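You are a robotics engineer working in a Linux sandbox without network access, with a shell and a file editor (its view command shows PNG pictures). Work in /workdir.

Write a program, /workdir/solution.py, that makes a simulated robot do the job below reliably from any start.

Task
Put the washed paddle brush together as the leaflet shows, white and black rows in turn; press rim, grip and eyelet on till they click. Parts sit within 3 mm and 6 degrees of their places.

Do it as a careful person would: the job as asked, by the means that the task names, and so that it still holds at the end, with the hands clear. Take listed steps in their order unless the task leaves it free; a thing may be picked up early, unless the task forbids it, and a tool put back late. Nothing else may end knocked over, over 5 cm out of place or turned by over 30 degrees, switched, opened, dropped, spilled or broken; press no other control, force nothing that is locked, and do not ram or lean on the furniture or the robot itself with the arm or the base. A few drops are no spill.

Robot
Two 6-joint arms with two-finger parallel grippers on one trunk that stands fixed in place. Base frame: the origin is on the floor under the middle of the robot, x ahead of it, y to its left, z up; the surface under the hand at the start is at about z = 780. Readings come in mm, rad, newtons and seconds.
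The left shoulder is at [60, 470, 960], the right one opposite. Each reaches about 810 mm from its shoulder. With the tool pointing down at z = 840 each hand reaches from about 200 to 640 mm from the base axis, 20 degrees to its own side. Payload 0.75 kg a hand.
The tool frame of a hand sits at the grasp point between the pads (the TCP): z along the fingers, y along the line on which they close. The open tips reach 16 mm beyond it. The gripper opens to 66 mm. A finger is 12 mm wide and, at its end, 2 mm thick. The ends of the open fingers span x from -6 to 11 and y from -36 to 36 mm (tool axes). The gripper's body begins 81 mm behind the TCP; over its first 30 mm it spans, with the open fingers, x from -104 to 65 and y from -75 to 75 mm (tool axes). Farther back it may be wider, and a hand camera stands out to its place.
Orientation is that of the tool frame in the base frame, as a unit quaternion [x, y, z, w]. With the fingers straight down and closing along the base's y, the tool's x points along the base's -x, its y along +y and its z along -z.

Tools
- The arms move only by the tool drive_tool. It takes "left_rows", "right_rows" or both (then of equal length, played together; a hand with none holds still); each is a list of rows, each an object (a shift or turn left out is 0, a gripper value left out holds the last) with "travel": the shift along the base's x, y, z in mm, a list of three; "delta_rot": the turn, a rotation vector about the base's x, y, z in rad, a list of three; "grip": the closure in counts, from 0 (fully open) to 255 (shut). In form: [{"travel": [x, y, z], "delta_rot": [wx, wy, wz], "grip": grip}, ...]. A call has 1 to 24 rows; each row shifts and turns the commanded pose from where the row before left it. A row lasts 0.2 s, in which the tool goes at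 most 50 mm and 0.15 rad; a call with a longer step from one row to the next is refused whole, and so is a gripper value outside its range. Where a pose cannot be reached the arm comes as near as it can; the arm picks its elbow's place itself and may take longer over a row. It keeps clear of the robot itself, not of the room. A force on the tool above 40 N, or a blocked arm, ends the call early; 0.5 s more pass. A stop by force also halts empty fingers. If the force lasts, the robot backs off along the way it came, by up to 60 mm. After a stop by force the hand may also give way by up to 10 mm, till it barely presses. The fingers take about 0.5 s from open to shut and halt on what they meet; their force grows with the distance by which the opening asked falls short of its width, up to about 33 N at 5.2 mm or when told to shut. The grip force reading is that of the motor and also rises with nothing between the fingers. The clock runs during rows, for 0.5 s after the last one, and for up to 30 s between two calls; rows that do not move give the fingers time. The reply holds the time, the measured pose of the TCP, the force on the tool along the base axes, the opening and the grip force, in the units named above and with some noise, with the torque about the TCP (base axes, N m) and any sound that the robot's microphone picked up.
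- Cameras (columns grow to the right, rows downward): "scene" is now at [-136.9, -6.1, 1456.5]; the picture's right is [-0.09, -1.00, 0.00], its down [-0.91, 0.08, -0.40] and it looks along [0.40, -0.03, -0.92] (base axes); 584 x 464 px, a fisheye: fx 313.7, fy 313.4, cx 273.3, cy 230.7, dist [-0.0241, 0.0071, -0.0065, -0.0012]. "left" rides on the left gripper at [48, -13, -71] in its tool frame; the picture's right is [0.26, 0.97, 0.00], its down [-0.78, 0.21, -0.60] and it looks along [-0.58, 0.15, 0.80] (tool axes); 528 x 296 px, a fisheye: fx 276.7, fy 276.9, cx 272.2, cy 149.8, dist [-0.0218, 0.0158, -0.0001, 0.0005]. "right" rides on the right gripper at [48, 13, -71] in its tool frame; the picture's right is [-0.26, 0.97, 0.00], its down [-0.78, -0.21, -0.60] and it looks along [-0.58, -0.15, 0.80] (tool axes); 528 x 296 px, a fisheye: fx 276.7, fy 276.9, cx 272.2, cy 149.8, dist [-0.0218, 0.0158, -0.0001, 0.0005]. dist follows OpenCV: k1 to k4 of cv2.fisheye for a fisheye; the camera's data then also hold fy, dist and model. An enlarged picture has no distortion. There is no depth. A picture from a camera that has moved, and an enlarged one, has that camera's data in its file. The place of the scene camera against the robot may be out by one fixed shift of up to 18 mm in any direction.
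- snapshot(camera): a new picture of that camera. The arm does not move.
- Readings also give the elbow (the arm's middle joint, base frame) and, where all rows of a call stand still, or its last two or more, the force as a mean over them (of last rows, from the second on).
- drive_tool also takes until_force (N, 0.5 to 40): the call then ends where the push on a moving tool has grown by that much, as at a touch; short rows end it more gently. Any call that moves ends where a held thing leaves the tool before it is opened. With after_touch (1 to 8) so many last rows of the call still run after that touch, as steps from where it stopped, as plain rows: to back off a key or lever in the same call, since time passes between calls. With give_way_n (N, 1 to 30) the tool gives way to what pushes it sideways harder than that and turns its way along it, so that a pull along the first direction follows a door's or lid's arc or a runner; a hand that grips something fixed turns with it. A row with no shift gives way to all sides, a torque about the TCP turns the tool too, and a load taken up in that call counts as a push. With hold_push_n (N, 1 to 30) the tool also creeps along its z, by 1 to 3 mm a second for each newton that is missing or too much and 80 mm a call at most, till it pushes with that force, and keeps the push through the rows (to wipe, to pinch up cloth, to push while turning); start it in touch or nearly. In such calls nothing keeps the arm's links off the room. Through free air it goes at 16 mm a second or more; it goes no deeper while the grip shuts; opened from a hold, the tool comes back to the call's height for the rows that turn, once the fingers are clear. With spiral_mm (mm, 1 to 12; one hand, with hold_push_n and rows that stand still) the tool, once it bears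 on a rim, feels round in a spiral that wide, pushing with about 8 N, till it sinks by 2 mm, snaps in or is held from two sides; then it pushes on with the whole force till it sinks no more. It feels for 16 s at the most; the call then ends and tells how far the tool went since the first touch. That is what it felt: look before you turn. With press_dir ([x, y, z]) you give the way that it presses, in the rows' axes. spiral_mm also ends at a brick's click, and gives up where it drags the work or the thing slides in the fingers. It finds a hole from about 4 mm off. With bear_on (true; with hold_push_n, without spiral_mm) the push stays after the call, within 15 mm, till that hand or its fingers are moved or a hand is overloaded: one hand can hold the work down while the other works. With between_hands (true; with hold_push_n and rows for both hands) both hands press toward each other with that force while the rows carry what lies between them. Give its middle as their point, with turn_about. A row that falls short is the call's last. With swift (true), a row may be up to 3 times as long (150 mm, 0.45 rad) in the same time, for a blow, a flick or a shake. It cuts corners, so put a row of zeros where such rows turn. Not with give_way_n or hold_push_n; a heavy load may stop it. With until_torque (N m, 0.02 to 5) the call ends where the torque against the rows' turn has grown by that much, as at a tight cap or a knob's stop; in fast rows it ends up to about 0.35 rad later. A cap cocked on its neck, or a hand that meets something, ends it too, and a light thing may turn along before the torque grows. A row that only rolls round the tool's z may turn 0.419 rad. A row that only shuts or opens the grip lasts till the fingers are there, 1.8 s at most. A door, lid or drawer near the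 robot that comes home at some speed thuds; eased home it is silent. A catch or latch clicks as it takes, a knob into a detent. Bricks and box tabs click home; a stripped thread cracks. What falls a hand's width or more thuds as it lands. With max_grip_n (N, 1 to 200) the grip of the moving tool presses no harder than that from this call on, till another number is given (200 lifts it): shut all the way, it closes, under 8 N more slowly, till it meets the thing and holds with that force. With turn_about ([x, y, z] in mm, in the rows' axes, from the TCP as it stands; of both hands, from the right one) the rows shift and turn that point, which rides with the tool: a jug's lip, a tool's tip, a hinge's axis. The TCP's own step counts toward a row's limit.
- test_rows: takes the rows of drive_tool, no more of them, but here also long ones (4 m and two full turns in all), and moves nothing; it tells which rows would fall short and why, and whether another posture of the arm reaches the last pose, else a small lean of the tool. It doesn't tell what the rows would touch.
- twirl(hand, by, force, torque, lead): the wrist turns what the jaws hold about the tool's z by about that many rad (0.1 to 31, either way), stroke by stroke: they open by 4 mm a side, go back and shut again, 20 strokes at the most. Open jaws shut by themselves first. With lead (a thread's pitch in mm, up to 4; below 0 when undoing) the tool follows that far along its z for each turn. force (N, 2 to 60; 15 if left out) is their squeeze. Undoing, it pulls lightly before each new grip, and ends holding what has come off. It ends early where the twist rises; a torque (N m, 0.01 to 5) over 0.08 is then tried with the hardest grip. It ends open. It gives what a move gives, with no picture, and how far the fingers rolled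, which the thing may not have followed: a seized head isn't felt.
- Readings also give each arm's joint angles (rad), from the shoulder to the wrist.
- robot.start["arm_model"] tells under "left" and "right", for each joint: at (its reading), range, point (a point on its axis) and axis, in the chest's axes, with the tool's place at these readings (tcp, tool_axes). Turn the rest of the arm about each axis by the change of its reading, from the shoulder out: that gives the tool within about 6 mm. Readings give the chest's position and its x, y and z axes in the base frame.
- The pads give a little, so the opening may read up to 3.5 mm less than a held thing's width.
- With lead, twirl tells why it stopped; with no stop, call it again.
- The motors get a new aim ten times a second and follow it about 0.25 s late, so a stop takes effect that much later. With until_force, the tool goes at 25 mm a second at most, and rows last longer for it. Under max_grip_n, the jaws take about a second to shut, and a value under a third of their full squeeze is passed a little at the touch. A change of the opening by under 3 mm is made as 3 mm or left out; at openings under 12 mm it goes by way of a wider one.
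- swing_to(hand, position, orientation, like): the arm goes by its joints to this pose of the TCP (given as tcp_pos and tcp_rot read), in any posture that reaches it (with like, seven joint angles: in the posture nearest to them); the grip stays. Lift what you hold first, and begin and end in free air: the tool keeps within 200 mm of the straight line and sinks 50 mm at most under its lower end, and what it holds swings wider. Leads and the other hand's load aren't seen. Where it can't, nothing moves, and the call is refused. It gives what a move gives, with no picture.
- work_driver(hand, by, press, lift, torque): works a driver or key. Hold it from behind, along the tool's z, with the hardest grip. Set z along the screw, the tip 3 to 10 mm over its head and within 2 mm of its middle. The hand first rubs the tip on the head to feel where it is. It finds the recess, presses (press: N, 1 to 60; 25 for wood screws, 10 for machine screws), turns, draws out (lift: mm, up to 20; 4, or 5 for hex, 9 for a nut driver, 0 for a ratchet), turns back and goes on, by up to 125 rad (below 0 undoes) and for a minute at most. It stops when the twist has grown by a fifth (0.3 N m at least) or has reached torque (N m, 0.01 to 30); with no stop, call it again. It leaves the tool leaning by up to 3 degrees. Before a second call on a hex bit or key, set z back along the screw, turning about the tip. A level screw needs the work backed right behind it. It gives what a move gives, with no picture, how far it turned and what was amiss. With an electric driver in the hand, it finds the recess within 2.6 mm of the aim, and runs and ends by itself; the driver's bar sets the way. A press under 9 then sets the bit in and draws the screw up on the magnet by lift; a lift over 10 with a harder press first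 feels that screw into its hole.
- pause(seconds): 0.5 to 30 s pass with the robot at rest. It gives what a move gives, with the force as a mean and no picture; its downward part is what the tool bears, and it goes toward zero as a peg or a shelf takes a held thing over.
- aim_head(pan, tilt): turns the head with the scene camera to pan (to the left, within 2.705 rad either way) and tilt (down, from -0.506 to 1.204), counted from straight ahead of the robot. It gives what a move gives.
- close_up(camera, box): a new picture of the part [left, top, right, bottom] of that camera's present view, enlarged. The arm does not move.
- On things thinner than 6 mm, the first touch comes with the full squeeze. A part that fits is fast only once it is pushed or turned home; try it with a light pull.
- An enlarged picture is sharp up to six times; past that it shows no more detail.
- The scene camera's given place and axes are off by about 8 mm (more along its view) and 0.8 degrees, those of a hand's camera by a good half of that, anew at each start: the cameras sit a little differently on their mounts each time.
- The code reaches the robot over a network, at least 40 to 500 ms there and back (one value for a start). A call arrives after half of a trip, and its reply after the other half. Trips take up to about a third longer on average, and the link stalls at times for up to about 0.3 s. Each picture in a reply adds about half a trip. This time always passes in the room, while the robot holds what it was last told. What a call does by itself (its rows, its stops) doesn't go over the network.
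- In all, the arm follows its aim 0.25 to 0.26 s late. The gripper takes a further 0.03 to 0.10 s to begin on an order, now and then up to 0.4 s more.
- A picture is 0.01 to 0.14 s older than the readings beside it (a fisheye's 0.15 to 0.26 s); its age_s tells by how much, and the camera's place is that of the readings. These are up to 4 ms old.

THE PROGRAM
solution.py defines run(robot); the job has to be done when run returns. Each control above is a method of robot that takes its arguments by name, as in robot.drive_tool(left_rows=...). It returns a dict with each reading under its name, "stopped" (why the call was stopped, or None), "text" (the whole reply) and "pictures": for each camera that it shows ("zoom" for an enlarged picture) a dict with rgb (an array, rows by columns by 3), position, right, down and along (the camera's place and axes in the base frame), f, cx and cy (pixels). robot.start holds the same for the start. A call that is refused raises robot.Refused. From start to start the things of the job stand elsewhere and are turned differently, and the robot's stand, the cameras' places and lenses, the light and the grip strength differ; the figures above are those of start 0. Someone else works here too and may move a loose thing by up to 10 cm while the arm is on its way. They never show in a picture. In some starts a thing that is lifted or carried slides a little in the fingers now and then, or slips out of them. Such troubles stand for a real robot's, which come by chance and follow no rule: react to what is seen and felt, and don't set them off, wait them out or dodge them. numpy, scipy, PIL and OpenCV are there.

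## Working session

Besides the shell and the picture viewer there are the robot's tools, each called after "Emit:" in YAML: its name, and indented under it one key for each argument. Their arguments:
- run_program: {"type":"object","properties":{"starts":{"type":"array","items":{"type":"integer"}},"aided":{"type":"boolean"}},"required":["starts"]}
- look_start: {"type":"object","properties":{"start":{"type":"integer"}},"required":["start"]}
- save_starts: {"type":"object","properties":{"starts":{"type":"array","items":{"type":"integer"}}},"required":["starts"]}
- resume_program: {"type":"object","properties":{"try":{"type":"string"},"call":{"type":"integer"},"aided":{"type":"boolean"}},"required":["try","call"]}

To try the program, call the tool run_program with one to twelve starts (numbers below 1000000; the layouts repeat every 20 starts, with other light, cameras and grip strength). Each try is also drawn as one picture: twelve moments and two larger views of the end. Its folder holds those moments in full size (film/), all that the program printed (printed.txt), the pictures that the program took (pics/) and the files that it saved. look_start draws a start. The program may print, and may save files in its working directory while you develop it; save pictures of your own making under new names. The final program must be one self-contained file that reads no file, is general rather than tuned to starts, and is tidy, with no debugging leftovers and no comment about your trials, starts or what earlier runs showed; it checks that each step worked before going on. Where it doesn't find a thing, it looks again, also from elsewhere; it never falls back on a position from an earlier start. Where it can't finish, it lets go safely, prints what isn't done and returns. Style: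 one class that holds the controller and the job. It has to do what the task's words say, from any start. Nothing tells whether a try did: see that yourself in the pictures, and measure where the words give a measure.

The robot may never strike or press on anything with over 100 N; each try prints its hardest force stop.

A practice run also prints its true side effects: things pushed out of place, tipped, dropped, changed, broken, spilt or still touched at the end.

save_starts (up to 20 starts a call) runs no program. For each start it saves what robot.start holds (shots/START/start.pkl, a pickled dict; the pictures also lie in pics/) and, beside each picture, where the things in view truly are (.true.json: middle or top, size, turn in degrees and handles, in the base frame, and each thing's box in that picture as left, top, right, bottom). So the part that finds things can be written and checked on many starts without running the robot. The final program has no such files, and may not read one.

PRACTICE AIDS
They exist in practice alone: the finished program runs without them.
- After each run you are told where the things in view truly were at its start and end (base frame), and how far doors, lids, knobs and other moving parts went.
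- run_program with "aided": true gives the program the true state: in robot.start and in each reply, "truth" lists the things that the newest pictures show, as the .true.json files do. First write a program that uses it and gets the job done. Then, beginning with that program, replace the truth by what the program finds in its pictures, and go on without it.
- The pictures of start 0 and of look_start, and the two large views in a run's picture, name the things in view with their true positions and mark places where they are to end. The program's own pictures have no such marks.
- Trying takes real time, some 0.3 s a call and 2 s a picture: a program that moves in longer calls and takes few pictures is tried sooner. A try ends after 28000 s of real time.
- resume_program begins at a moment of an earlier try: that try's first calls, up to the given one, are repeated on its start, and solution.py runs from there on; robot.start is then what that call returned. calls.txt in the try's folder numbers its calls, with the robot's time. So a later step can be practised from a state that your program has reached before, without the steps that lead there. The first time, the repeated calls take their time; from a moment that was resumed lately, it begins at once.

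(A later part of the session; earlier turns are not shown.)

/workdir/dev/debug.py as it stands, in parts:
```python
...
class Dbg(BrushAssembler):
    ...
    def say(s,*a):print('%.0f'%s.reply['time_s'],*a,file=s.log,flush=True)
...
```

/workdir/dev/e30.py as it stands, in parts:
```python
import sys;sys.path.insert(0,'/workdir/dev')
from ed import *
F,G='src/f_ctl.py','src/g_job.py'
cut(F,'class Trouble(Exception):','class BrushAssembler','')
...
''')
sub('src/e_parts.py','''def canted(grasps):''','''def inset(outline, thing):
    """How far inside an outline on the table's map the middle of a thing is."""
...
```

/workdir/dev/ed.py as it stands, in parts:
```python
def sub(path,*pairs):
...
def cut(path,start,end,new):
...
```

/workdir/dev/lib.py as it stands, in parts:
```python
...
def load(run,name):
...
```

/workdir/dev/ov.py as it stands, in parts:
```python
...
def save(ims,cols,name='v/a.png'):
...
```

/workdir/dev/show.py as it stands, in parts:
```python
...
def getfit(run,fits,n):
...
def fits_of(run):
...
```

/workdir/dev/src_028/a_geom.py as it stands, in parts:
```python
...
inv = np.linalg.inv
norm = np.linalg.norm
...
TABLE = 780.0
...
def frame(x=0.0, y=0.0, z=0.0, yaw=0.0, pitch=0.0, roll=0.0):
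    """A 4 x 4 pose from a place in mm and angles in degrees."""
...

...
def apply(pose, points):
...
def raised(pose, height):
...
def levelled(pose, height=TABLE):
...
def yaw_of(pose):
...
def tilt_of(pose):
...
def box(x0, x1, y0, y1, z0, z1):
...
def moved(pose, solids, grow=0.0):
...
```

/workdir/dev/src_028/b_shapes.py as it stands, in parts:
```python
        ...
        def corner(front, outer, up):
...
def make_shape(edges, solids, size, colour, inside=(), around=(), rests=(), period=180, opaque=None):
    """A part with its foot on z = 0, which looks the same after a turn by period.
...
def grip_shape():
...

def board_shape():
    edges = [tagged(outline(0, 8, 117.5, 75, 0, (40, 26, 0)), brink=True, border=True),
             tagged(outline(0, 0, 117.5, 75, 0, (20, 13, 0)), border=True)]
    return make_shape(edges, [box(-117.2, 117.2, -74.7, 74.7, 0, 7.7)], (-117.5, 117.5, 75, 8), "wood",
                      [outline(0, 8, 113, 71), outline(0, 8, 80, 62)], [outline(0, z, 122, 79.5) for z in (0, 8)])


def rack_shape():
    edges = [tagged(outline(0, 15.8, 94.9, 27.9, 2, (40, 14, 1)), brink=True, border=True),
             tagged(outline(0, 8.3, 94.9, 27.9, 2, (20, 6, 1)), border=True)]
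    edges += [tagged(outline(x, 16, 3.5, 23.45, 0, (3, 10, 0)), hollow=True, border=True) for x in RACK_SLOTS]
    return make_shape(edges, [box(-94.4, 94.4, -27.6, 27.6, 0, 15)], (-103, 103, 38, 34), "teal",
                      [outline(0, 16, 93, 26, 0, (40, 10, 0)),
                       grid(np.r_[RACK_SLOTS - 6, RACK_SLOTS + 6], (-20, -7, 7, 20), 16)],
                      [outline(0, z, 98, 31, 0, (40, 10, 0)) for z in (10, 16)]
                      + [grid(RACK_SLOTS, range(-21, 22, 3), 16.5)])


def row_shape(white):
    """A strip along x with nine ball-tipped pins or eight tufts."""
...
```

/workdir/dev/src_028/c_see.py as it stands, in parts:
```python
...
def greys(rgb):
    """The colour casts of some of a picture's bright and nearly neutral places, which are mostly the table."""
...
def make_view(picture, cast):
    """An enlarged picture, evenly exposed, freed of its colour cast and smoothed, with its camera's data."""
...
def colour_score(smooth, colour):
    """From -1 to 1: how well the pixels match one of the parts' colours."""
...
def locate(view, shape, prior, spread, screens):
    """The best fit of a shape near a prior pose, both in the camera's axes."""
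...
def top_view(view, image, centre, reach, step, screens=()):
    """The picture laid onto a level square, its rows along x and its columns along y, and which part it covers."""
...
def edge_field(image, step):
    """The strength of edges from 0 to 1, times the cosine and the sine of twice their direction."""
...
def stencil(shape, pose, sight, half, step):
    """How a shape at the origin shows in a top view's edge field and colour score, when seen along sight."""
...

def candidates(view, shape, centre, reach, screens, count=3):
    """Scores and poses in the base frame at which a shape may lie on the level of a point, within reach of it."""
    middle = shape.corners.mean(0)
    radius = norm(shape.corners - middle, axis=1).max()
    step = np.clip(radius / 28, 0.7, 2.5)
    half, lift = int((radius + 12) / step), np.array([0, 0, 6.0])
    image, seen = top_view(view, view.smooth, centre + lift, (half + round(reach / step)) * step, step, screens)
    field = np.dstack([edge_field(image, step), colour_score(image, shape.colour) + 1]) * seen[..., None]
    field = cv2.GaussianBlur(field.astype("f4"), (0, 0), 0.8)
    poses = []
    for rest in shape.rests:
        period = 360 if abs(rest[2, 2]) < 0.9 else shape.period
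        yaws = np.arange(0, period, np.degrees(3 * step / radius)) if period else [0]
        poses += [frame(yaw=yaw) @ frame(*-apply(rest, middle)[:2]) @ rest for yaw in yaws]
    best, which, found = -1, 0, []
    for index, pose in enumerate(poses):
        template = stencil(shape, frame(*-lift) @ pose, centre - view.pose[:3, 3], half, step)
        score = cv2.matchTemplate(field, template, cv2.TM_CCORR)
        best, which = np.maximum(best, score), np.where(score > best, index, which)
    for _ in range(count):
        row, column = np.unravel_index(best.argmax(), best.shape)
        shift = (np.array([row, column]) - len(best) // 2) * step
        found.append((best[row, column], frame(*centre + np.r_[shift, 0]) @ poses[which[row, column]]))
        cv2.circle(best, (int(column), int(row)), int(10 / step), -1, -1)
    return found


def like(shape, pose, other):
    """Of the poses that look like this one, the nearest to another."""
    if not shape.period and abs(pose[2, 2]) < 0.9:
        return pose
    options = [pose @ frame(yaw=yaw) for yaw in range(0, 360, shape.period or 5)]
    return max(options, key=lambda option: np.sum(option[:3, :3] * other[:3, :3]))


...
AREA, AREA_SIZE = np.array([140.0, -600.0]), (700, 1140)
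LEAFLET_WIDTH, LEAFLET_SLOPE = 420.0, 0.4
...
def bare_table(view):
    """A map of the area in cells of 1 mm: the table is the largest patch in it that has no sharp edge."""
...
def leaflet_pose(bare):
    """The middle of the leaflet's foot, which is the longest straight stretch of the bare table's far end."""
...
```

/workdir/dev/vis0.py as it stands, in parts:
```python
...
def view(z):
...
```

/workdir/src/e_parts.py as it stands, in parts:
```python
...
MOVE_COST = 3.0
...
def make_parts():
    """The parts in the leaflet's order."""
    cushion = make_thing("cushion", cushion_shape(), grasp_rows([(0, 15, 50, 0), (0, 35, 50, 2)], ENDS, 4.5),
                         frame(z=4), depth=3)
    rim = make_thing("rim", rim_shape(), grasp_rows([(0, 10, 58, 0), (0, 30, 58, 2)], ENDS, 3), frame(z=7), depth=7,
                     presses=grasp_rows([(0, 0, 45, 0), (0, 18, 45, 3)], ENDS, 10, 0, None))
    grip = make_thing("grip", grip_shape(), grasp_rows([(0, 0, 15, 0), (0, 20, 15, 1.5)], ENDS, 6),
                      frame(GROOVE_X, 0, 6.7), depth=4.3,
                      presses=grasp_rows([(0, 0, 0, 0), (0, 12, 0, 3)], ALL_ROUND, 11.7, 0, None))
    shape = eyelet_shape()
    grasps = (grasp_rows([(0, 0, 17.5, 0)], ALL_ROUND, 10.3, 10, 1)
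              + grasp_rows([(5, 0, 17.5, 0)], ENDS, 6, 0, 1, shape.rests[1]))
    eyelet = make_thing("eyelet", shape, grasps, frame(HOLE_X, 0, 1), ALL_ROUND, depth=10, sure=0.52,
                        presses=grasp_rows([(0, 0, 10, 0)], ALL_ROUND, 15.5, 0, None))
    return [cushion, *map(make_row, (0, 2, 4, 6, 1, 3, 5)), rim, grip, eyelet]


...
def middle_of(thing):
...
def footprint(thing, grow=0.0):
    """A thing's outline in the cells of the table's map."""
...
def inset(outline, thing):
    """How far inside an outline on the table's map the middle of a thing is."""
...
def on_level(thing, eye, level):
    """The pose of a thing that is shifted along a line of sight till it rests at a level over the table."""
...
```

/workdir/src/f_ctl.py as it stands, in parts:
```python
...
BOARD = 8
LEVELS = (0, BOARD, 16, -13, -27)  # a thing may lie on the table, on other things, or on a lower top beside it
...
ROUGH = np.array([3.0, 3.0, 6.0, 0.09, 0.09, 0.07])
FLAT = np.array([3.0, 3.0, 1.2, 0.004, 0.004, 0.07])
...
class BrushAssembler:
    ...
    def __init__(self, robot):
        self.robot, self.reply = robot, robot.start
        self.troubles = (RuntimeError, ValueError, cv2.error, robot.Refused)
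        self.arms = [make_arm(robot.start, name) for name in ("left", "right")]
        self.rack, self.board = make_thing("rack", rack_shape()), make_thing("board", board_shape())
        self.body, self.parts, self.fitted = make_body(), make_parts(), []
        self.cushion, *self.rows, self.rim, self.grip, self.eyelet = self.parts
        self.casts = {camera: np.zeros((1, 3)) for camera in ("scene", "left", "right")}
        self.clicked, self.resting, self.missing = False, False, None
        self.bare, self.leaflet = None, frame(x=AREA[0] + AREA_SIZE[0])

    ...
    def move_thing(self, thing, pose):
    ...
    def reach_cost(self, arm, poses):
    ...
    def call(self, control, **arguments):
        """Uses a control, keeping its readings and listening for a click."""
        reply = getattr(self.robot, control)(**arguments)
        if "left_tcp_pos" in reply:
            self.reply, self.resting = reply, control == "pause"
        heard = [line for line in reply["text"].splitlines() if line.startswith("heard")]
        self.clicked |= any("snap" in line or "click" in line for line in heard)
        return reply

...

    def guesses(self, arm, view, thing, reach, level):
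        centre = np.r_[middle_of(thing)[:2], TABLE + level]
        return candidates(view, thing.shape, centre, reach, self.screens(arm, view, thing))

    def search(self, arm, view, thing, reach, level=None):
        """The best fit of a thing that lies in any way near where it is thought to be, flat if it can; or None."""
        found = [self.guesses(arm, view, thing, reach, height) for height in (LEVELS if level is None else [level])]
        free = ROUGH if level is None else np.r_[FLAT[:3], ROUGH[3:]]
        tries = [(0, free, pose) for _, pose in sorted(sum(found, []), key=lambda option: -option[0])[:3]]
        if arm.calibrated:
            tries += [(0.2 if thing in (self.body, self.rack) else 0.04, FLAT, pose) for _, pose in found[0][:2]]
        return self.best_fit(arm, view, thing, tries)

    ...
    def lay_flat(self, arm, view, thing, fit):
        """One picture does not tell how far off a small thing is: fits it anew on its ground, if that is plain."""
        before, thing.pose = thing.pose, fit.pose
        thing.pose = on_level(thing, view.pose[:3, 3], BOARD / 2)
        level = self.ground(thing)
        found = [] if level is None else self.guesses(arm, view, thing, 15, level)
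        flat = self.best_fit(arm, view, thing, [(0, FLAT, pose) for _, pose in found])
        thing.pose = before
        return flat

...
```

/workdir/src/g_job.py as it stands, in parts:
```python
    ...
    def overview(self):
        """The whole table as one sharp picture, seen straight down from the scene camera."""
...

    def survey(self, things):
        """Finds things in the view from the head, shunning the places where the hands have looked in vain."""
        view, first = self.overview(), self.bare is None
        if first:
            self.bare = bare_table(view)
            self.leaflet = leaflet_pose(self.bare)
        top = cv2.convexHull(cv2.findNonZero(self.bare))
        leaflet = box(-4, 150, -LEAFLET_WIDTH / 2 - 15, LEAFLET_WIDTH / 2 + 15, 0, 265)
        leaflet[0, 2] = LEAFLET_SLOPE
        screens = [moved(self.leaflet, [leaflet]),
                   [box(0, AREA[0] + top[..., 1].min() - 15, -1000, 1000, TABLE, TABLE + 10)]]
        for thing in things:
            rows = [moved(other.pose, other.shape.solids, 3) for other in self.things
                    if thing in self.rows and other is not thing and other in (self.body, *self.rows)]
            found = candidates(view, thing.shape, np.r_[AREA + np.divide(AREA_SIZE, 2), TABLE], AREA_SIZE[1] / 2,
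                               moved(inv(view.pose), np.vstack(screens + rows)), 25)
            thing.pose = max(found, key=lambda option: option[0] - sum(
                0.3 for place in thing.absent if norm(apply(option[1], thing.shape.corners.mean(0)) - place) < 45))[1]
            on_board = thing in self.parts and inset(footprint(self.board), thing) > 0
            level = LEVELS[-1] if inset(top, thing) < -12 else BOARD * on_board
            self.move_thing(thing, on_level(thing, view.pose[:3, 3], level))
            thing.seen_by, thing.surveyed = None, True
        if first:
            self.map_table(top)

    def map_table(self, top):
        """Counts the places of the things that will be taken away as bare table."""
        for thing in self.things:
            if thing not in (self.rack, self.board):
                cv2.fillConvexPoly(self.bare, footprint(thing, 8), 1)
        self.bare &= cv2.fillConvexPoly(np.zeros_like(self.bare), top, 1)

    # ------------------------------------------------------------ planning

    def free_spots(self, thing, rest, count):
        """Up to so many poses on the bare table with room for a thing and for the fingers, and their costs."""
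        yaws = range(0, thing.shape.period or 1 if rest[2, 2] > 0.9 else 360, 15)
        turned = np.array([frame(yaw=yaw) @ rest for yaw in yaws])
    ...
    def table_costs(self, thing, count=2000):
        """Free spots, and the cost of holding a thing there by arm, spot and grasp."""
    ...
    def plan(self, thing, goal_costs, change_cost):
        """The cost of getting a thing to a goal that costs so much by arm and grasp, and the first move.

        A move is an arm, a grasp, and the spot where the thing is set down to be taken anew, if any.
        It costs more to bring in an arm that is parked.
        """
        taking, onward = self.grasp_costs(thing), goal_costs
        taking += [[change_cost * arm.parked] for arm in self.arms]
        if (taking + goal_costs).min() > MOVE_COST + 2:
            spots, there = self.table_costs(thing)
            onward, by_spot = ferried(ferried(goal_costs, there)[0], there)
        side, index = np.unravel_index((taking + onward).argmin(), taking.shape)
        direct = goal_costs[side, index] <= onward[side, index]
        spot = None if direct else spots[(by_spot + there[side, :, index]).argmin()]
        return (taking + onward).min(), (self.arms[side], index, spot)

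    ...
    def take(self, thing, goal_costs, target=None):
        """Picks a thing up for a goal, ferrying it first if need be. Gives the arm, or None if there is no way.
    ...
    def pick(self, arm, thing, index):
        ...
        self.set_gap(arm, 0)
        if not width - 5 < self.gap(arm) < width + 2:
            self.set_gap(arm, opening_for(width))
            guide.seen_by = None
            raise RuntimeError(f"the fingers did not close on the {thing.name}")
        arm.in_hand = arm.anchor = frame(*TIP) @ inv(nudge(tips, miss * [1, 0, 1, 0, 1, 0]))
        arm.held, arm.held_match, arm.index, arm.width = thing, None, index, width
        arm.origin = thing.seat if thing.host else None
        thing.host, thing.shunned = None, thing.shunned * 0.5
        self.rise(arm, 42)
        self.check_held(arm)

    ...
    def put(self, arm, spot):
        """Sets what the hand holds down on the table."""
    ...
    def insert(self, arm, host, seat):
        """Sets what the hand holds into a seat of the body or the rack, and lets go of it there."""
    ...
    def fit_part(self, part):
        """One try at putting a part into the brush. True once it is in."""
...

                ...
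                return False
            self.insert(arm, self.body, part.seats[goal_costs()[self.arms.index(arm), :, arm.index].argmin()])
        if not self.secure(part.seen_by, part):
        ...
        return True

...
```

View /workdir/v/a.png

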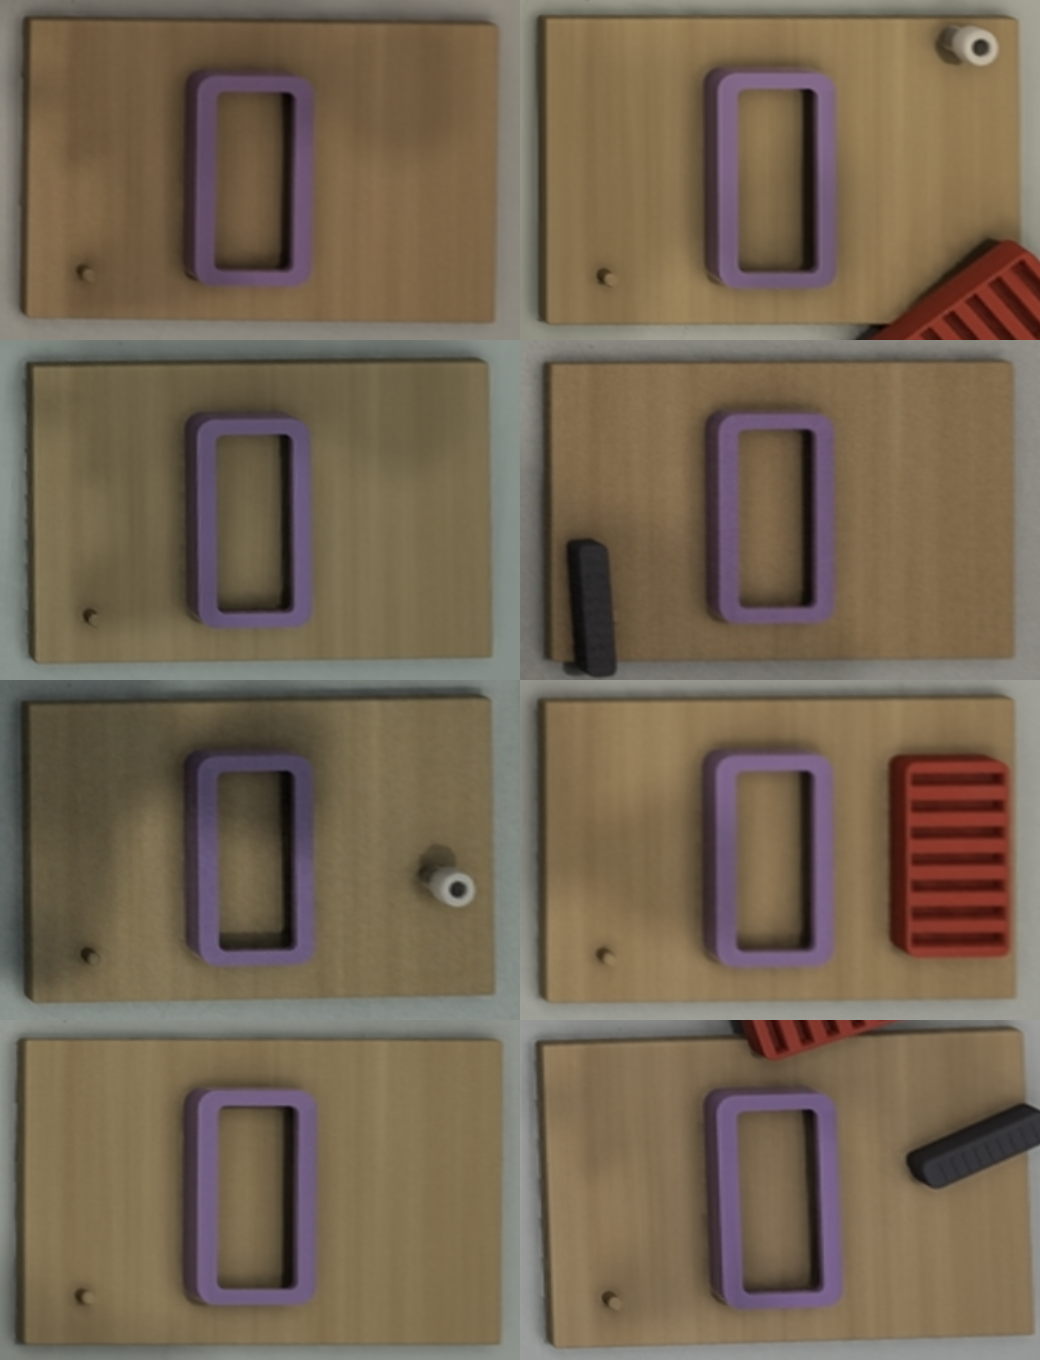

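```bash
cd /workdir; cat > dev/e31.py <<'EOF'
import sys;sys.path.insert(0,'/workdir/dev')
from ed import *
F,G,C='src/f_ctl.py','src/g_job.py','src/c_see.py'
sub('src/b_shapes.py','''def board_shape():
''','''def board_shape():
    """The board has a peg in one corner. Its ends look alike, so the opposite corner is kept clear too."""
    pegs = [box(-94, -84, -56, -46, 0, 14) @ frame(yaw=yaw) for yaw in (0, 180)]
''','''[box(-117.2, 117.2, -74.7, 74.7, 0, 7.7)], (-117.5''','''[box(-117.2, 117.2, -74.7, 74.7, 0, 7.7), *pegs], (-117.5''')
sub('src/e_parts.py','ENDS, 4.5),','ENDS, 5),')
cut(C,'def candidates(','def like(','''def candidates(view, shape, centre, reach, screens, count=3):
    """Where a shape may lie on the level of a point, within reach of it: scores and poses, the best first.

    So many are given for each way in which the shape can rest.
    """
    middle = shape.corners.mean(0)
    radius = norm(shape.corners - middle, axis=1).max()
    step = np.clip(radius / 28, 0.7, 2.5)
    half, lift = int((radius + 12) / step), np.array([0, 0, 6.0])
    image, seen = top_view(view, view.smooth, centre + lift, (half + round(reach / step)) * step, step, screens)
    field = np.dstack([edge_field(image, step), colour_score(image, shape.colour) + 1]) * seen[..., None]
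    field, found = cv2.GaussianBlur(field.astype("f4"), (0, 0), 0.8), []
    for rest in shape.rests:
        period = 360 if abs(rest[2, 2]) < 0.9 else shape.period
        yaws = np.arange(0, period, np.degrees(3 * step / radius)) if period else [0]
        poses = [frame(yaw=yaw) @ frame(*-apply(rest, middle)[:2]) @ rest for yaw in yaws]
        best, which = -1, 0
        for index, pose in enumerate(poses):
            template = stencil(shape, frame(*-lift) @ pose, centre - view.pose[:3, 3], half, step)
            score = cv2.matchTemplate(field, template, cv2.TM_CCORR)
            best, which = np.maximum(best, score), np.where(score > best, index, which)
        for _ in range(count):
            row, column = np.unravel_index(best.argmax(), best.shape)
            shift = (np.array([row, column]) - len(best) // 2) * step
            found.append((best[row, column], frame(*centre + np.r_[shift, 0]) @ poses[which[row, column]]))
            cv2.circle(best, (int(column), int(row)), int(10 / step), -1, -1)
    return sorted(found, key=lambda option: -option[0])


''')
cut(F,'    def guesses(self','    def search(self','''    def clutter(self, thing):
        """Solids round the other things, whose edges would outdo those of a stray row."""
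        return [moved(other.pose, other.shape.solids, 10 if other.surveyed and other is not self.board else 3)
                for other in self.things if thing in self.rows and other is not thing]

    def guesses(self, arm, view, thing, reach, level, count=3):
        screens = [self.screens(arm, view, thing), *(moved(inv(view.pose), solids) for solids in self.clutter(thing))]
        centre = np.r_[middle_of(thing)[:2], TABLE + level]
        return candidates(view, thing.shape, centre, reach, np.vstack(screens), count)

''')
sub(F,'self.guesses(arm, view, thing, 15, level)','self.guesses(arm, view, thing, 15, level, 2)')
sub(G,'''            rows = [moved(other.pose, other.shape.solids, 3) for other in self.things
                    if thing in self.rows and other is not thing and other in (self.body, *self.rows)]
''','','np.vstack(screens + rows)','np.vstack(screens + self.clutter(thing))',
'''        if (taking + goal_costs).min() > MOVE_COST + 2:''','''        if (taking + goal_costs).min() > MOVE_COST + 2 and not thing.host:''',
'''            self.insert(arm, self.body, part.seats[''','''            if part in (self.cushion, self.grip) and (part.grasps.poses[arm.index] @ arm.in_hand)[2, 3] > 2.6:
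                raise RuntimeError(f"the {part.name} sits too deep in the fingers")
            self.insert(arm, self.body, part.seats[''')
EOF
python3 dev/e31.py; ./build.sh dev/debug.py; sed -n 80,146p src/a_geom.py | grep -A12 "def moved\|def hidden"
cat > dev/t31.py <<'EOF'
import sys;sys.path.insert(0,'/workdir/dev')
from show import *
for f in ('e_parts','f_ctl'):exec(open(f'/workdir/src/{f}.py').read())
run='029_start38';F=fits_of(run);g=lambda n:[f for f in F if f['n']==n][0]
W=lambda n:g(n)['cam']@g(n)['pose']
body,rack=W(143),W(151);grip=frame(316,-32,780,-129);row=row_shape(True);print(W(152)[:3,3])
cl=[moved(body,g(143)['shape'].solids,3),moved(rack,rack_shape().solids,3),moved(grip,grip_shape().solids,10)]
for n,reach in((153,40),(158,130)):
    v,d=getfit(run,F,n);scr=np.vstack([d['screens']]+[moved(inv(v.pose),c) for c in cl])
    for lv in LEVELS:
        t=time.time();c=candidates(v,row,np.array([394,-36,780.+lv]),reach,scr)
        print(n,lv,'%.1fs'%(time.time()-t),[(round(float(s),2),*P[:2,3].round().astype(int).tolist(),int(yaw_of(P)),int(tilt_of(P))) for s,P in c[:4]])
        if lv==0:
            for s,P in c[:4]:
                f=locate(v,row,inv(v.pose)@P,np.sqrt(FLAT.reshape(2,3)**2@P[:3,:3]**2).ravel(),d['screens']);Q=v.pose@f.pose;print('   ',round(f.match,2),Q[:3,3],yaw_of(Q).round(),tilt_of(Q).round())
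EOF
python3 dev/t31.py
```

```text
def moved(pose, solids, grow=0.0):
    planes = np.asarray(solids) @ inv(pose)
    planes[..., 3] -= grow
    return planes


def hidden(points, eye, solids):
    """Which points have a solid between them and the eye."""
    if not len(solids):
        return np.zeros(len(points), bool)
    near = solids[..., :3] @ points.T + solids[..., 3:]
    far = (solids[..., :3] @ eye + solids[..., 3])[..., None]
    cut = near / np.where(near == far, 1e-9, near - far)
    enter = np.where((near > 0) & (far <= 0), cut, 0).max(1)
    leave = np.where((near <= 0) & (far > 0), cut, 1).min(1)
    return ((enter < leave) & ~((near > 0) & (far > 0)).any(1)).any(0)
[391.51 -37.38 782.89]
153 0 0.7s [(0.51, 422, 15, -16, 89), (0.49, 397, -42, 85, 89), (0.47, 373, -34, 73, 89), (0.45, 390, -38, 73, 0)]
    0.18 [426.03  13.87 782.46] -13.0 90.0
    0.17 [397.29 -42.22 782.47] 85.0 90.0
    0.41 [373.03 -31.66 782.55] 74.0 90.0
    0.59 [390.79 -37.45 780.07] 73.0 0.0
153 8 1.3s [(0.57, 441, -34, -89, 89), (0.56, 442, -24, -89, 89), (0.56, 441, -45, -89, 89), (0.47, 383, 4, 85, 0)]
153 16 0.7s [(0.7, 442, -46, -89, 89), (0.68, 442, -35, -89, 89), (0.65, 442, -24, -89, 89), (0.53, 418, 4, 165, 0)]
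153 -13 0.6s [(0.49, 370, -34, 73, 89), (0.46, 371, 7, 61, 89), (0.45, 373, -25, 79, 89), (0.44, 383, -37, 73, 0)]
153 -27 0.6s [(0.5, 369, -31, 73, 89), (0.47, 382, -39, 67, 89), (0.46, 370, -22, 79, 89), (0.46, 381, -31, 73, 0)]
158 0 2.0s [(0.7, 370, 39, -3, 89), (0.69, 379, 38, -3, 89), (0.69, 389, 37, -3, 89), (0.65, 394, 32, 178, 0)]
    0.21 [369.58  38.27 782.49] -5.0 90.0
    0.38 [379.62  44.23 782.79] -5.0 90.0
    0.22 [390.85  40.7  782.66] -5.0 90.0
    0.32 [394.66  31.87 780.03] 179.0 0.0
158 8 2.4s [(0.69, 372, 36, -3, 89), (0.69, 383, 35, -3, 89), (0.64, 367, 32, 165, 0), (0.64, 393, 34, -3, 89)]
158 16 2.4s [(0.75, 311, -19, 49, 89), (0.69, 463, -82, 178, 89), (0.69, 373, 35, -3, 89), (0.64, 369, 29, 165, 0)]
158 -13 3.0s [(0.69, 379, 41, -3, 89), (0.69, 368, 42, -3, 89), (0.68, 394, 34, 171, 0), (0.68, 389, 40, -3, 89)]
158 -27 2.8s [(0.71, 363, 47, -3, 89), (0.7, 389, 44, -3, 89), (0.69, 379, 45, -3, 89), (0.69, 395, 39, 171, 0)]
```

```bash
cd /workdir; cat > dev/t31.py <<'EOF'
import sys;sys.path.insert(0,'/workdir/dev')
from show import *
for f in ('e_parts','f_ctl'):exec(open(f'/workdir/src/{f}.py').read())
run='029_start38';F=fits_of(run);g=lambda n:[f for f in F if f['n']==n][0]
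W=lambda n:g(n)['cam']@g(n)['pose']
body,rack=W(143),W(151);grip=frame(316,-32,780,-129);row=row_shape(True);print(W(152)[:3,3])
cl=[moved(body,g(143)['shape'].solids,5),moved(rack,[box(-103,103,-38,38,0,8),box(-95,95,-28,28,0,15)],5),moved(grip,grip_shape().solids,10)]
ims=[]
for n,reach in((153,40),(158,130),(0,130)):
    if n:v,d=getfit(run,F,n)
    else:
        im=cv2.imread(f'runs/{run}/over2.png');f,c,pose,truth=pickle.load(open(f'runs/{run}/over2.pkl','rb'))
        v=make_view(dict(rgb=im[...,::-1],f=f,cx=c[0],cy=c[1],position=pose[:3,3],right=pose[:3,0],down=pose[:3,1],along=pose[:3,2]),np.median(greys(im[...,::-1]),0));d=dict(screens=np.zeros((0,6,4)))
    scr=np.vstack([d['screens']]+[moved(inv(v.pose),c) for c in cl])
    im,seen=top_view(v,v.smooth,np.array([394,-36,786.]),170,.93,scr);e=norm(edge_field(im,.93),axis=2)*seen
    ims+=[np.clip(im*(.5+.5*seen[...,None]),0,255).astype('u1'),np.dstack([e*255]*3).astype('u1')]
    for lv in (0,):
        t=time.time();c=candidates(v,row,np.array([394,-36,780.+lv]),reach,scr,4)
        for s,P in c:
                f=locate(v,row,inv(v.pose)@P,np.sqrt(FLAT.reshape(2,3)**2@P[:3,:3]**2).ravel(),d['screens']);Q=v.pose@f.pose;print(n,'   ',round(float(s),2),round(f.match,2),Q[:3,3].round(),yaw_of(Q).round(),tilt_of(Q).round())
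save(ims[::2]+ims[1::2],3)
EOF
python3 dev/t31.py
```

```text
[391.51 -37.38 782.89]
153     0.49 0.18 [426.  14. 782.] -13.0 90.0
153     0.49 0.17 [397. -42. 782.] 85.0 90.0
153     0.47 0.41 [373. -32. 783.] 74.0 90.0
153     0.47 0.18 [373.  -0. 783.] 64.0 90.0
153     0.45 0.59 [391. -37. 780.] 73.0 0.0
153     0.44 0.22 [383.  10. 781.] 91.0 0.0
153     0.44 0.19 [420.   4. 780.] 140.0 0.0
153     0.42 0.17 [381.   7. 781.] 64.0 0.0
158     0.56 0.37 [ 253. -165.  783.] 129.0 90.0
158     0.56 0.3 [309.  20. 783.] -89.0 90.0
158     0.56 0.3 [310.  31. 783.] -90.0 90.0
158     0.55 0.29 [309.  11. 783.] -89.0 90.0
158     0.51 0.67 [394. -34. 780.] 74.0 0.0
158     0.5 0.41 [ 283. -144.  780.] 91.0 0.0
158     0.49 0.35 [ 270. -154.  780.] 134.0 0.0
158     0.49 0.37 [ 283. -155.  780.] 90.0 0.0
0     0.65 0.68 [397. -40. 780.] 74.0 0.0
0     0.63 0.57 [391. -39. 783.] 75.0 90.0
0     0.58 0.38 [282.  42. 783.] -89.0 90.0
0     0.54 0.34 [397. -41. 783.] -106.0 90.0
0     0.53 0.4 [281.  93. 783.] -90.0 90.0
0     0.51 0.58 [399. -34. 780.] 74.0 0.0
0     0.5 0.6 [395. -46. 780.] 75.0 0.0
0     0.47 0.47 [371.  32. 780.] 176.0 0.0
```

View /workdir/v/a.png

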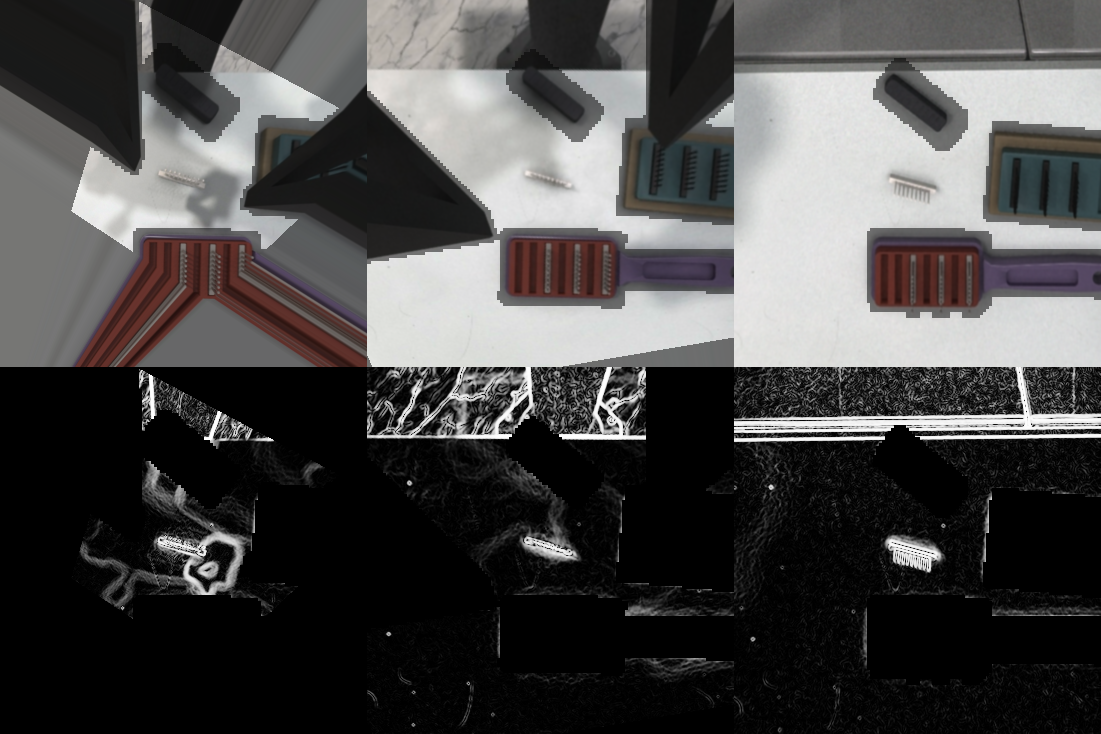

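```bash
cd /workdir; cat > dev/e32.py <<'EOF'
import sys;sys.path.insert(0,'/workdir/dev')
from ed import *
F,G,C='src/f_ctl.py','src/g_job.py','src/c_see.py'
sub('src/b_shapes.py','''    return make_shape(edges, [box(-94.4, 94.4, -27.6, 27.6, 0, 15)], (-103, 103, 38, 34), "teal",
''','''    solids = [box(-94.4, 94.4, -27.6, 27.6, 0, 15), box(-102.5, 102.5, -37.5, 37.5, 0, 7)]
    return make_shape(edges, solids, (-103, 103, 38, 34), "teal",
''')
cut(F,'    def clutter(self','        free = ROUGH if','''    def clutter(self, thing):
        """Solids round all else, whose edges would outdo those of a stray row."""
        return self.blinds + [moved(other.pose, other.shape.solids, 9 if other.surveyed and other in self.parts else 4)
                              for other in self.things if other is not thing] if thing in self.rows else []

    def guesses(self, arm, view, thing, reach, level):
        screens = [self.screens(arm, view, thing), *(moved(inv(view.pose), solids) for solids in self.clutter(thing))]
        centre = np.r_[middle_of(thing)[:2], TABLE + level]
        return candidates(view, thing.shape, centre, reach, np.vstack(screens), 2)

    def search(self, arm, view, thing, reach, level=None):
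        """The best fit of a thing that lies in any way near where it is thought to be, flat if it can; or None."""
        levels, count = (LEVELS[:3], 12) if thing in self.rows else (LEVELS, 3)
        found = [self.guesses(arm, view, thing, reach, height) for height in (levels if level is None else [level])]
''')
sub(F,'self.guesses(arm, view, thing, 15, level, 2)','self.guesses(arm, view, thing, 15, level)',
'key=lambda option: -option[0])[:3]]','key=lambda option: -option[0])[:count]]','for _, pose in found[0][:2]]','for _, pose in found[0]]',
'self.bare, self.leaflet = None, frame(x=AREA[0] + AREA_SIZE[0])','self.bare, self.blinds, self.leaflet = None, [], frame(x=AREA[0] + AREA_SIZE[0])')
sub(C,'screens, count=3):','screens, count):')
cut(G,'    def survey(self','    # ------------------------------------------------------------ planning','''    def survey(self, things):
        """Finds things in the view from the head."""
        view, first = self.overview(), self.bare is None
        if first:
            self.bare = bare_table(view)
            self.leaflet = leaflet_pose(self.bare)
        top = cv2.convexHull(cv2.findNonZero(self.bare))
        leaflet = box(-4, 150, -LEAFLET_WIDTH / 2 - 15, LEAFLET_WIDTH / 2 + 15, 0, 265)
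        leaflet[0, 2] = LEAFLET_SLOPE
        self.blinds = [moved(self.leaflet, [leaflet]),
                       [box(0, AREA[0] + top[..., 1].min() - 15, -1000, 1000, TABLE, TABLE + 10)]]
        for thing in things:
            found = candidates(view, thing.shape, np.r_[AREA + np.divide(AREA_SIZE, 2), TABLE], AREA_SIZE[1] / 2,
                               moved(inv(view.pose), np.vstack(self.blinds + self.clutter(thing))), 25)
            thing.pose = max(found, key=lambda option: option[0] - self.unlikeliness(thing, option[1]))[1]
            on_board = thing in self.parts and inset(footprint(self.board), thing) > 0
            level = LEVELS[-1] if inset(top, thing) < -12 else BOARD * on_board
            self.move_thing(thing, on_level(thing, view.pose[:3, 3], level))
            thing.seen_by, thing.surveyed = None, True
        if first:
            self.map_table(top)

    def unlikeliness(self, thing, pose):
        """A thing is not where the hands have looked in vain, and a row is not far from where it was lost."""
        distances = [norm(apply(pose, thing.shape.corners.mean(0)) - place) for place in thing.absent]
        if thing in self.rows:
            return 0.1 * np.less(distances[1:], 30).sum() + max(distances[0] - 80, 0) / 700
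        return 0.3 * np.less(distances, 45).sum()

    def map_table(self, top):
        """Counts the places of the things that will be taken away as bare table."""
        for thing in self.things:
            if thing not in (self.rack, self.board):
                cv2.fillConvexPoly(self.bare, footprint(thing, 8), 1)
        self.bare &= cv2.fillConvexPoly(np.zeros_like(self.bare), top, 1)

''')
EOF
python3 dev/e32.py
cat > dev/lay.py <<'EOF'

class Lay(Dbg):
    laid=False
    def call(s,c,**k):
        s.ntrouble=min(s.ntrouble,6) if s.ncall<1100 else s.ntrouble
        return super().call(c,**k)
    def fit_part(s,part):
        if s.fitted and not s.laid:
            s.laid=True;R=np.random.default_rng(int(abs(s.robot.start['left_tcp_pos'][0])*10))
            s.parts=[s.rows[0],s.rows[4],s.rim,s.grip,s.eyelet]+[s.rows[k] for k in (1,2,3,5,6)]
            for row in s.parts[:2]:
                spots,costs=s.table_costs(row);up=spots[:,2,2]>.9
                arm=s.take(row,lambda:costs[:,up].min(1)+np.where(np.arange(costs.shape[2])%10==6,0,20));mid=(middle_of(s.rack)+middle_of(s.body))/2
                c=costs[s.arms.index(arm),:,arm.index]+norm(spots[:,:2,3]-mid[:2],axis=1)/60+R.random(len(spots))+100*~up
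                spot=spots[c.argmin()]
                spot=min((raised(spot,1.5)@frame(roll=r) for r in (-38,38)),key=lambda p:s.reach_cost(arm,(p@inv(arm.in_hand))[None])[0]+(p@inv(arm.in_hand))[2,2]*10)
                s.put(arm,spot);row.pose=frame(*R.normal(0,12,2))@levelled(row.pose);row.seen_by=None
            s.say('LAID');return False
        if part is s.rim:raise SystemError('enough')
        return super().fit_part(part)
Dbg=Lay
EOF
sed -i 's/class Lay(Dbg)/class Lay(Dbg)/' dev/lay.py; ./build.sh dev/debug.py dev/lay.py
```

```text
(no output)
```

```bash
cd /workdir; python3 - <<'EOF'
import sys;sys.path.insert(0,'dev')
from ed import *
sub('src/g_job.py','thing.host, thing.shunned = None, thing.shunned * 0.5','thing.host, thing.absent, thing.shunned = None, [], thing.shunned * 0.5')
EOF
./build.sh dev/debug.py dev/lay.py
```

```text
(no output)
```

Emit:
run_program:
  starts: [8,14,38,7]
  aided: true

```text
start 8: the program ran to its end; ended at 747 s after 359 calls; force stops 0; side effects: none; picture: runs/030_start8/film.png
truly, at the start (base frame, mm): paddle brush body middle [439.0, -63.0, 785.0], turned -89.0 degrees; pin row middle [373.0, 268.0, 803.0], turned -102.0 degrees; bristle row middle [350.0, 162.0, 802.0], turned -102.0 degrees; pin row middle [367.0, 242.0, 803.0], turned -102.0 degrees; bristle row middle [345.0, 136.0, 802.0], turned -102.0 degrees; pin row middle [361.0, 215.0, 803.0], turned -102.0 degrees; bristle row middle [339.0, 110.0, 802.0], turned -102.0 degrees; pin row middle [356.0, 189.0, 803.0], turned -102.0 degrees; slotted cushion middle [366.0, -112.0, 789.0], turned -48.0 degrees; brush rim middle [418.0, -285.0, 793.0], turned -90.0 degrees; handle grip middle [546.0, -49.0, 786.0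], turned 177.0 degrees; hanging eyelet middle [578.0, -91.0, 788.0], turned -17.0 degrees; drying rack middle [356.0, 189.0, 788.0], turned -102.0 degrees; brush parts board middle [430.0, -285.0, 787.0], turned -90.0 degrees; brush leaflet middle [706.0, -66.0, 913.0], turned -88.0 degrees
truly, at the end (base frame, mm): paddle brush body middle [445.0, 28.0, 785.0], turned 90.0 degrees; pin row middle [452.0, 184.0, 782.0], turned 44.0 degrees; bristle row middle [327.0, 13.0, 782.0], turned 45.0 degrees; pin row middle [367.0, 242.0, 803.0], turned -102.0 degrees; bristle row middle [345.0, 136.0, 802.0], turned -102.0 degrees; pin row middle [362.0, 216.0, 803.0], turned -102.0 degrees; bristle row middle [339.0, 110.0, 802.0], turned -102.0 degrees; pin row middle [356.0, 189.0, 803.0], turned -102.0 degrees; slotted cushion middle [445.0, 88.0, 789.0], turned 90.0 degrees; brush rim middle [495.0, -292.0, 793.0], turned -73.0 degrees; handle grip middle [546.0, -49.0, 786.0], turned 177.0 degrees; brush parts board middle [430.0, -285.0, 787.0], turned -90.0 degrees; drying rack middle [356.0, 189.0, 788.0], turned -102.0 degrees; tail comb middle [295.0, -670.0, 759.0], turned -82.0 degrees; sideboard top drawer middle [442.0, 352.0, 640.0], slid to 0.0 (shut 0.0, open 400.0); hairbrush middle [613.0, 386.0, 796.0], turned 9.0 degrees
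truly, parts that move: sideboard top drawer slides from 0 (shut) to 400 (open) mm: 0 at the start, 0 to 0 on the way, 0 at the end; sideboard right door turns from 0 (shut) to 88 (open) degrees: 0 at the start, 0 to 0 on the way, 0 at the end
Giving up: no way to go on was found. Not fitted: row 1, row 2, rim, grip, eyelet, row 3, row 5, row 7, row 4, row 6.
settle 3.3

start 14: the program ran to its end; ended at 1697 s after 710 calls; force stops 0; side effects: none; picture: runs/030_start14/film.png
truly, at the start (base frame, mm): paddle brush body middle [453.0, -102.0, 785.0], turned -89.0 degrees; pin row middle [364.0, 211.0, 803.0], turned -95.0 degrees; bristle row middle [355.0, 103.0, 802.0], turned -95.0 degrees; pin row middle [362.0, 184.0, 803.0], turned -95.0 degrees; bristle row middle [353.0, 76.0, 802.0], turned -95.0 degrees; pin row middle [360.0, 157.0, 803.0], turned -95.0 degrees; bristle row middle [351.0, 49.0, 802.0], turned -95.0 degrees; pin row middle [357.0, 130.0, 803.0], turned -95.0 degrees; slotted cushion middle [449.0, -236.0, 793.0], turned -162.0 degrees; brush rim middle [417.0, -342.0, 793.0], turned -89.0 degrees; handle grip middle [516.0, -318.0, 794.0], turned -156.0 degrees; hanging eyelet middle [299.0, -131.0, 788.0], turned 34.0 degrees; drying rack middle [357.0, 130.0, 788.0], turned -95.0 degrees; brush parts board middle [429.0, -342.0, 787.0], turned -89.0 degrees; hairbrush middle [624.0, 190.0, 796.0], turned 1.0 degrees; hair clump middle [696.0, 192.0, 814.0]
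truly, at the end (base frame, mm): paddle brush body middle [450.0, -60.0, 785.0], turned 90.0 degrees; pin row middle [450.0, -38.0, 799.0], turned 90.0 degrees; bristle row middle [448.0, 112.0, 782.0], turned 44.0 degrees; pin row middle [363.0, 178.0, 803.0], turned -94.0 degrees; bristle row middle [355.0, 70.0, 802.0], turned -94.0 degrees; pin row middle [361.0, 151.0, 803.0], turned -94.0 degrees; bristle row middle [353.0, 44.0, 802.0], turned -94.0 degrees; pin row middle [359.0, 124.0, 803.0], turned -94.0 degrees; slotted cushion middle [450.0, 1.0, 789.0], turned -90.0 degrees; brush rim middle [417.0, -342.0, 793.0], turned -89.0 degrees; handle grip middle [516.0, -318.0, 794.0], turned -156.0 degrees; hanging eyelet middle [299.0, -131.0, 788.0], turned 34.0 degrees; brush parts board middle [429.0, -342.0, 787.0], turned -89.0 degrees; tail comb middle [295.0, -720.0, 759.0], turned -82.0 degrees; drying rack middle [359.0, 124.0, 788.0], turned -94.0 degrees; hairbrush middle [613.0, 336.0, 796.0], turned 9.0 degrees
truly, parts that move: sideboard top drawer slides from 0 (shut) to 400 (open) mm: 0 at the start, 0 to 0 on the way, 0 at the end; sideboard right door turns from 0 (shut) to 88 (open) degrees: 0 at the start, 0 to 0 on the way, 0 at the end
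282 s: the body has moved
638 s: the row 1 was not found
735 s: the row 1 was not found
864 s: the row 1 was not found
949 s: the row 1 was not found
1031 s: the row 1 was not found
1117 s: the row 1 was not found
1200 s: the row 1 was not found
1604 s: the fingers did not close on the row 2
1662 s: the fingers did not close on the row 2
Giving up: no way to go on was found. Not fitted: row 2, rim, grip, eyelet, row 3, row 5, row 7, row 4, row 6.
settle 3.8

start 38: the program ran to its end; ended at 1630 s after 1108 calls; force stops 0; side effects: none; picture: runs/030_start38/film.png
truly, at the start (base frame, mm): paddle brush body middle [527.0, -63.0, 785.0], turned -100.0 degrees; pin row middle [405.0, 215.0, 803.0], turned -95.0 degrees; bristle row middle [395.0, 107.0, 802.0], turned -95.0 degrees; pin row middle [402.0, 188.0, 803.0], turned -95.0 degrees; bristle row middle [393.0, 81.0, 802.0], turned -95.0 degrees; pin row middle [400.0, 161.0, 803.0], turned -95.0 degrees; bristle row middle [391.0, 54.0, 802.0], turned -95.0 degrees; pin row middle [398.0, 134.0, 803.0], turned -95.0 degrees; slotted cushion middle [546.0, -171.0, 791.0], turned 114.0 degrees; brush rim middle [468.0, -335.0, 793.0], turned -90.0 degrees; handle grip middle [321.0, -37.0, 786.0], turned -129.0 degrees; hanging eyelet middle [563.0, -348.0, 796.0], turned 140.0 degrees; drying rack middle [398.0, 134.0, 788.0], turned -95.0 degrees; hairbrush middle [674.0, 190.0, 796.0], turned 1.0 degrees; brush parts board middle [480.0, -335.0, 787.0], turned -90.0 degrees; sideboard top drawer middle [492.0, 303.0, 640.0], slid to 0.0 (shut 0.0, open 400.0)
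truly, at the end (base frame, mm): paddle brush body middle [492.0, 440.0, 785.0], turned 44.0 degrees; pin row middle [507.0, 456.0, 799.0], turned 44.0 degrees; bristle row middle [516.0, 465.0, 798.0], turned -136.0 degrees; pin row middle [404.0, 188.0, 803.0], turned -95.0 degrees; bristle row middle [394.0, 81.0, 802.0], turned -95.0 degrees; pin row middle [401.0, 161.0, 803.0], turned -95.0 degrees; bristle row middle [391.0, 54.0, 802.0], turned -95.0 degrees; pin row middle [398.0, 134.0, 803.0], turned -95.0 degrees; slotted cushion middle [535.0, 483.0, 789.0], turned -136.0 degrees; brush rim middle [468.0, -335.0, 793.0], turned -90.0 degrees; handle grip middle [321.0, -37.0, 786.0], turned -129.0 degrees; hanging eyelet middle [563.0, -348.0, 796.0], turned 140.0 degrees; sideboard top drawer middle [492.0, 303.0, 640.0], slid to 0.0 (shut 0.0, open 400.0); hairbrush middle [663.0, 336.0, 796.0], turned 9.0 degrees; drying rack middle [399.0, 134.0, 788.0], turned -95.0 degrees; hair clump middle [735.0, 348.0, 816.0]
truly, parts that move: sideboard top drawer slides from 0 (shut) to 400 (open) mm: 0 at the start, 0 to 0 on the way, 0 at the end; sideboard right door turns from 0 (shut) to 88 (open) degrees: 0 at the start, 0 to 0 on the way, 0 at the end
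609 s: the row 1 has moved
629 s: the row 1 has moved
838 s: the fingers do not get down to the row 2
912 s: the fingers do not get down to the row 2
987 s: the fingers do not get down to the row 2
1063 s: the fingers do not get down to the row 2
1138 s: the fingers do not get down to the row 2
1212 s: the fingers do not get down to the row 2
1288 s: the fingers do not get down to the row 2
1362 s: the fingers do not get down to the row 2
1630 s: the row 7 was not found
 in call
    if s.ncall>1500 or s.ntrouble>6:raise SystemError('cut off')
                                    ^^^^^^^^^^^^^^^^^^^^^^^^^^^^
SystemError: cut off

start 7: the program ran to its end; ended at 684 s after 313 calls; force stops 0; side effects: none; picture: runs/030_start7/film.png
truly, at the start (base frame, mm): paddle brush body middle [438.0, -124.0, 785.0], turned -105.0 degrees; pin row middle [308.0, 219.0, 803.0], turned -91.0 degrees; bristle row middle [305.0, 111.0, 802.0], turned -91.0 degrees; pin row middle [307.0, 192.0, 803.0], turned -91.0 degrees; bristle row middle [305.0, 84.0, 802.0], turned -91.0 degrees; pin row middle [307.0, 165.0, 803.0], turned -91.0 degrees; bristle row middle [304.0, 57.0, 802.0], turned -91.0 degrees; pin row middle [306.0, 138.0, 803.0], turned -91.0 degrees; slotted cushion middle [472.0, -170.0, 789.0], turned -101.0 degrees; brush rim middle [369.0, -348.0, 793.0], turned -94.0 degrees; handle grip middle [272.0, -197.0, 786.0], turned 153.0 degrees; hanging eyelet middle [410.0, -246.0, 788.0], turned 11.0 degrees; brush parts board middle [381.0, -349.0, 787.0], turned -94.0 degrees; drying rack middle [306.0, 138.0, 788.0], turned -91.0 degrees; brush leaflet middle [642.0, -110.0, 913.0], turned -84.0 degrees; hairbrush middle [574.0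, 190.0, 796.0], turned 1.0 degrees
truly, at the end (base frame, mm): paddle brush body middle [409.0, -50.0, 785.0], turned 93.0 degrees; pin row middle [401.0, 109.0, 782.0], turned 45.0 degrees; bristle row middle [326.0, -27.0, 782.0], turned 58.0 degrees; pin row middle [307.0, 192.0, 803.0], turned -91.0 degrees; bristle row middle [305.0, 84.0, 802.0], turned -91.0 degrees; pin row middle [307.0, 165.0, 803.0], turned -91.0 degrees; bristle row middle [304.0, 57.0, 802.0], turned -91.0 degrees; pin row middle [306.0, 138.0, 803.0], turned -91.0 degrees; slotted cushion middle [406.0, 10.0, 789.0], turned 93.0 degrees; brush rim middle [369.0, -348.0, 793.0], turned -94.0 degrees; handle grip middle [272.0, -197.0, 786.0], turned 153.0 degrees; hanging eyelet middle [410.0, -246.0, 788.0], turned 11.0 degrees; brush parts board middle [381.0, -349.0, 787.0], turned -94.0 degrees; tail comb middle [245.0, -720.0, 759.0], turned -82.0 degrees; drying rack middle [306.0, 138.0, 788.0], turned -91.0 degrees; hairbrush middle [563.0, 336.0, 796.0], turned 9.0 degrees
569 s: a pose is out of reach
639 s: a pose is out of reach
Giving up: no way to go on was found. Not fitted: row 1, row 2, rim, grip, eyelet, row 3, row 5, row 7, row 4, row 6.
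settle 2.0
```

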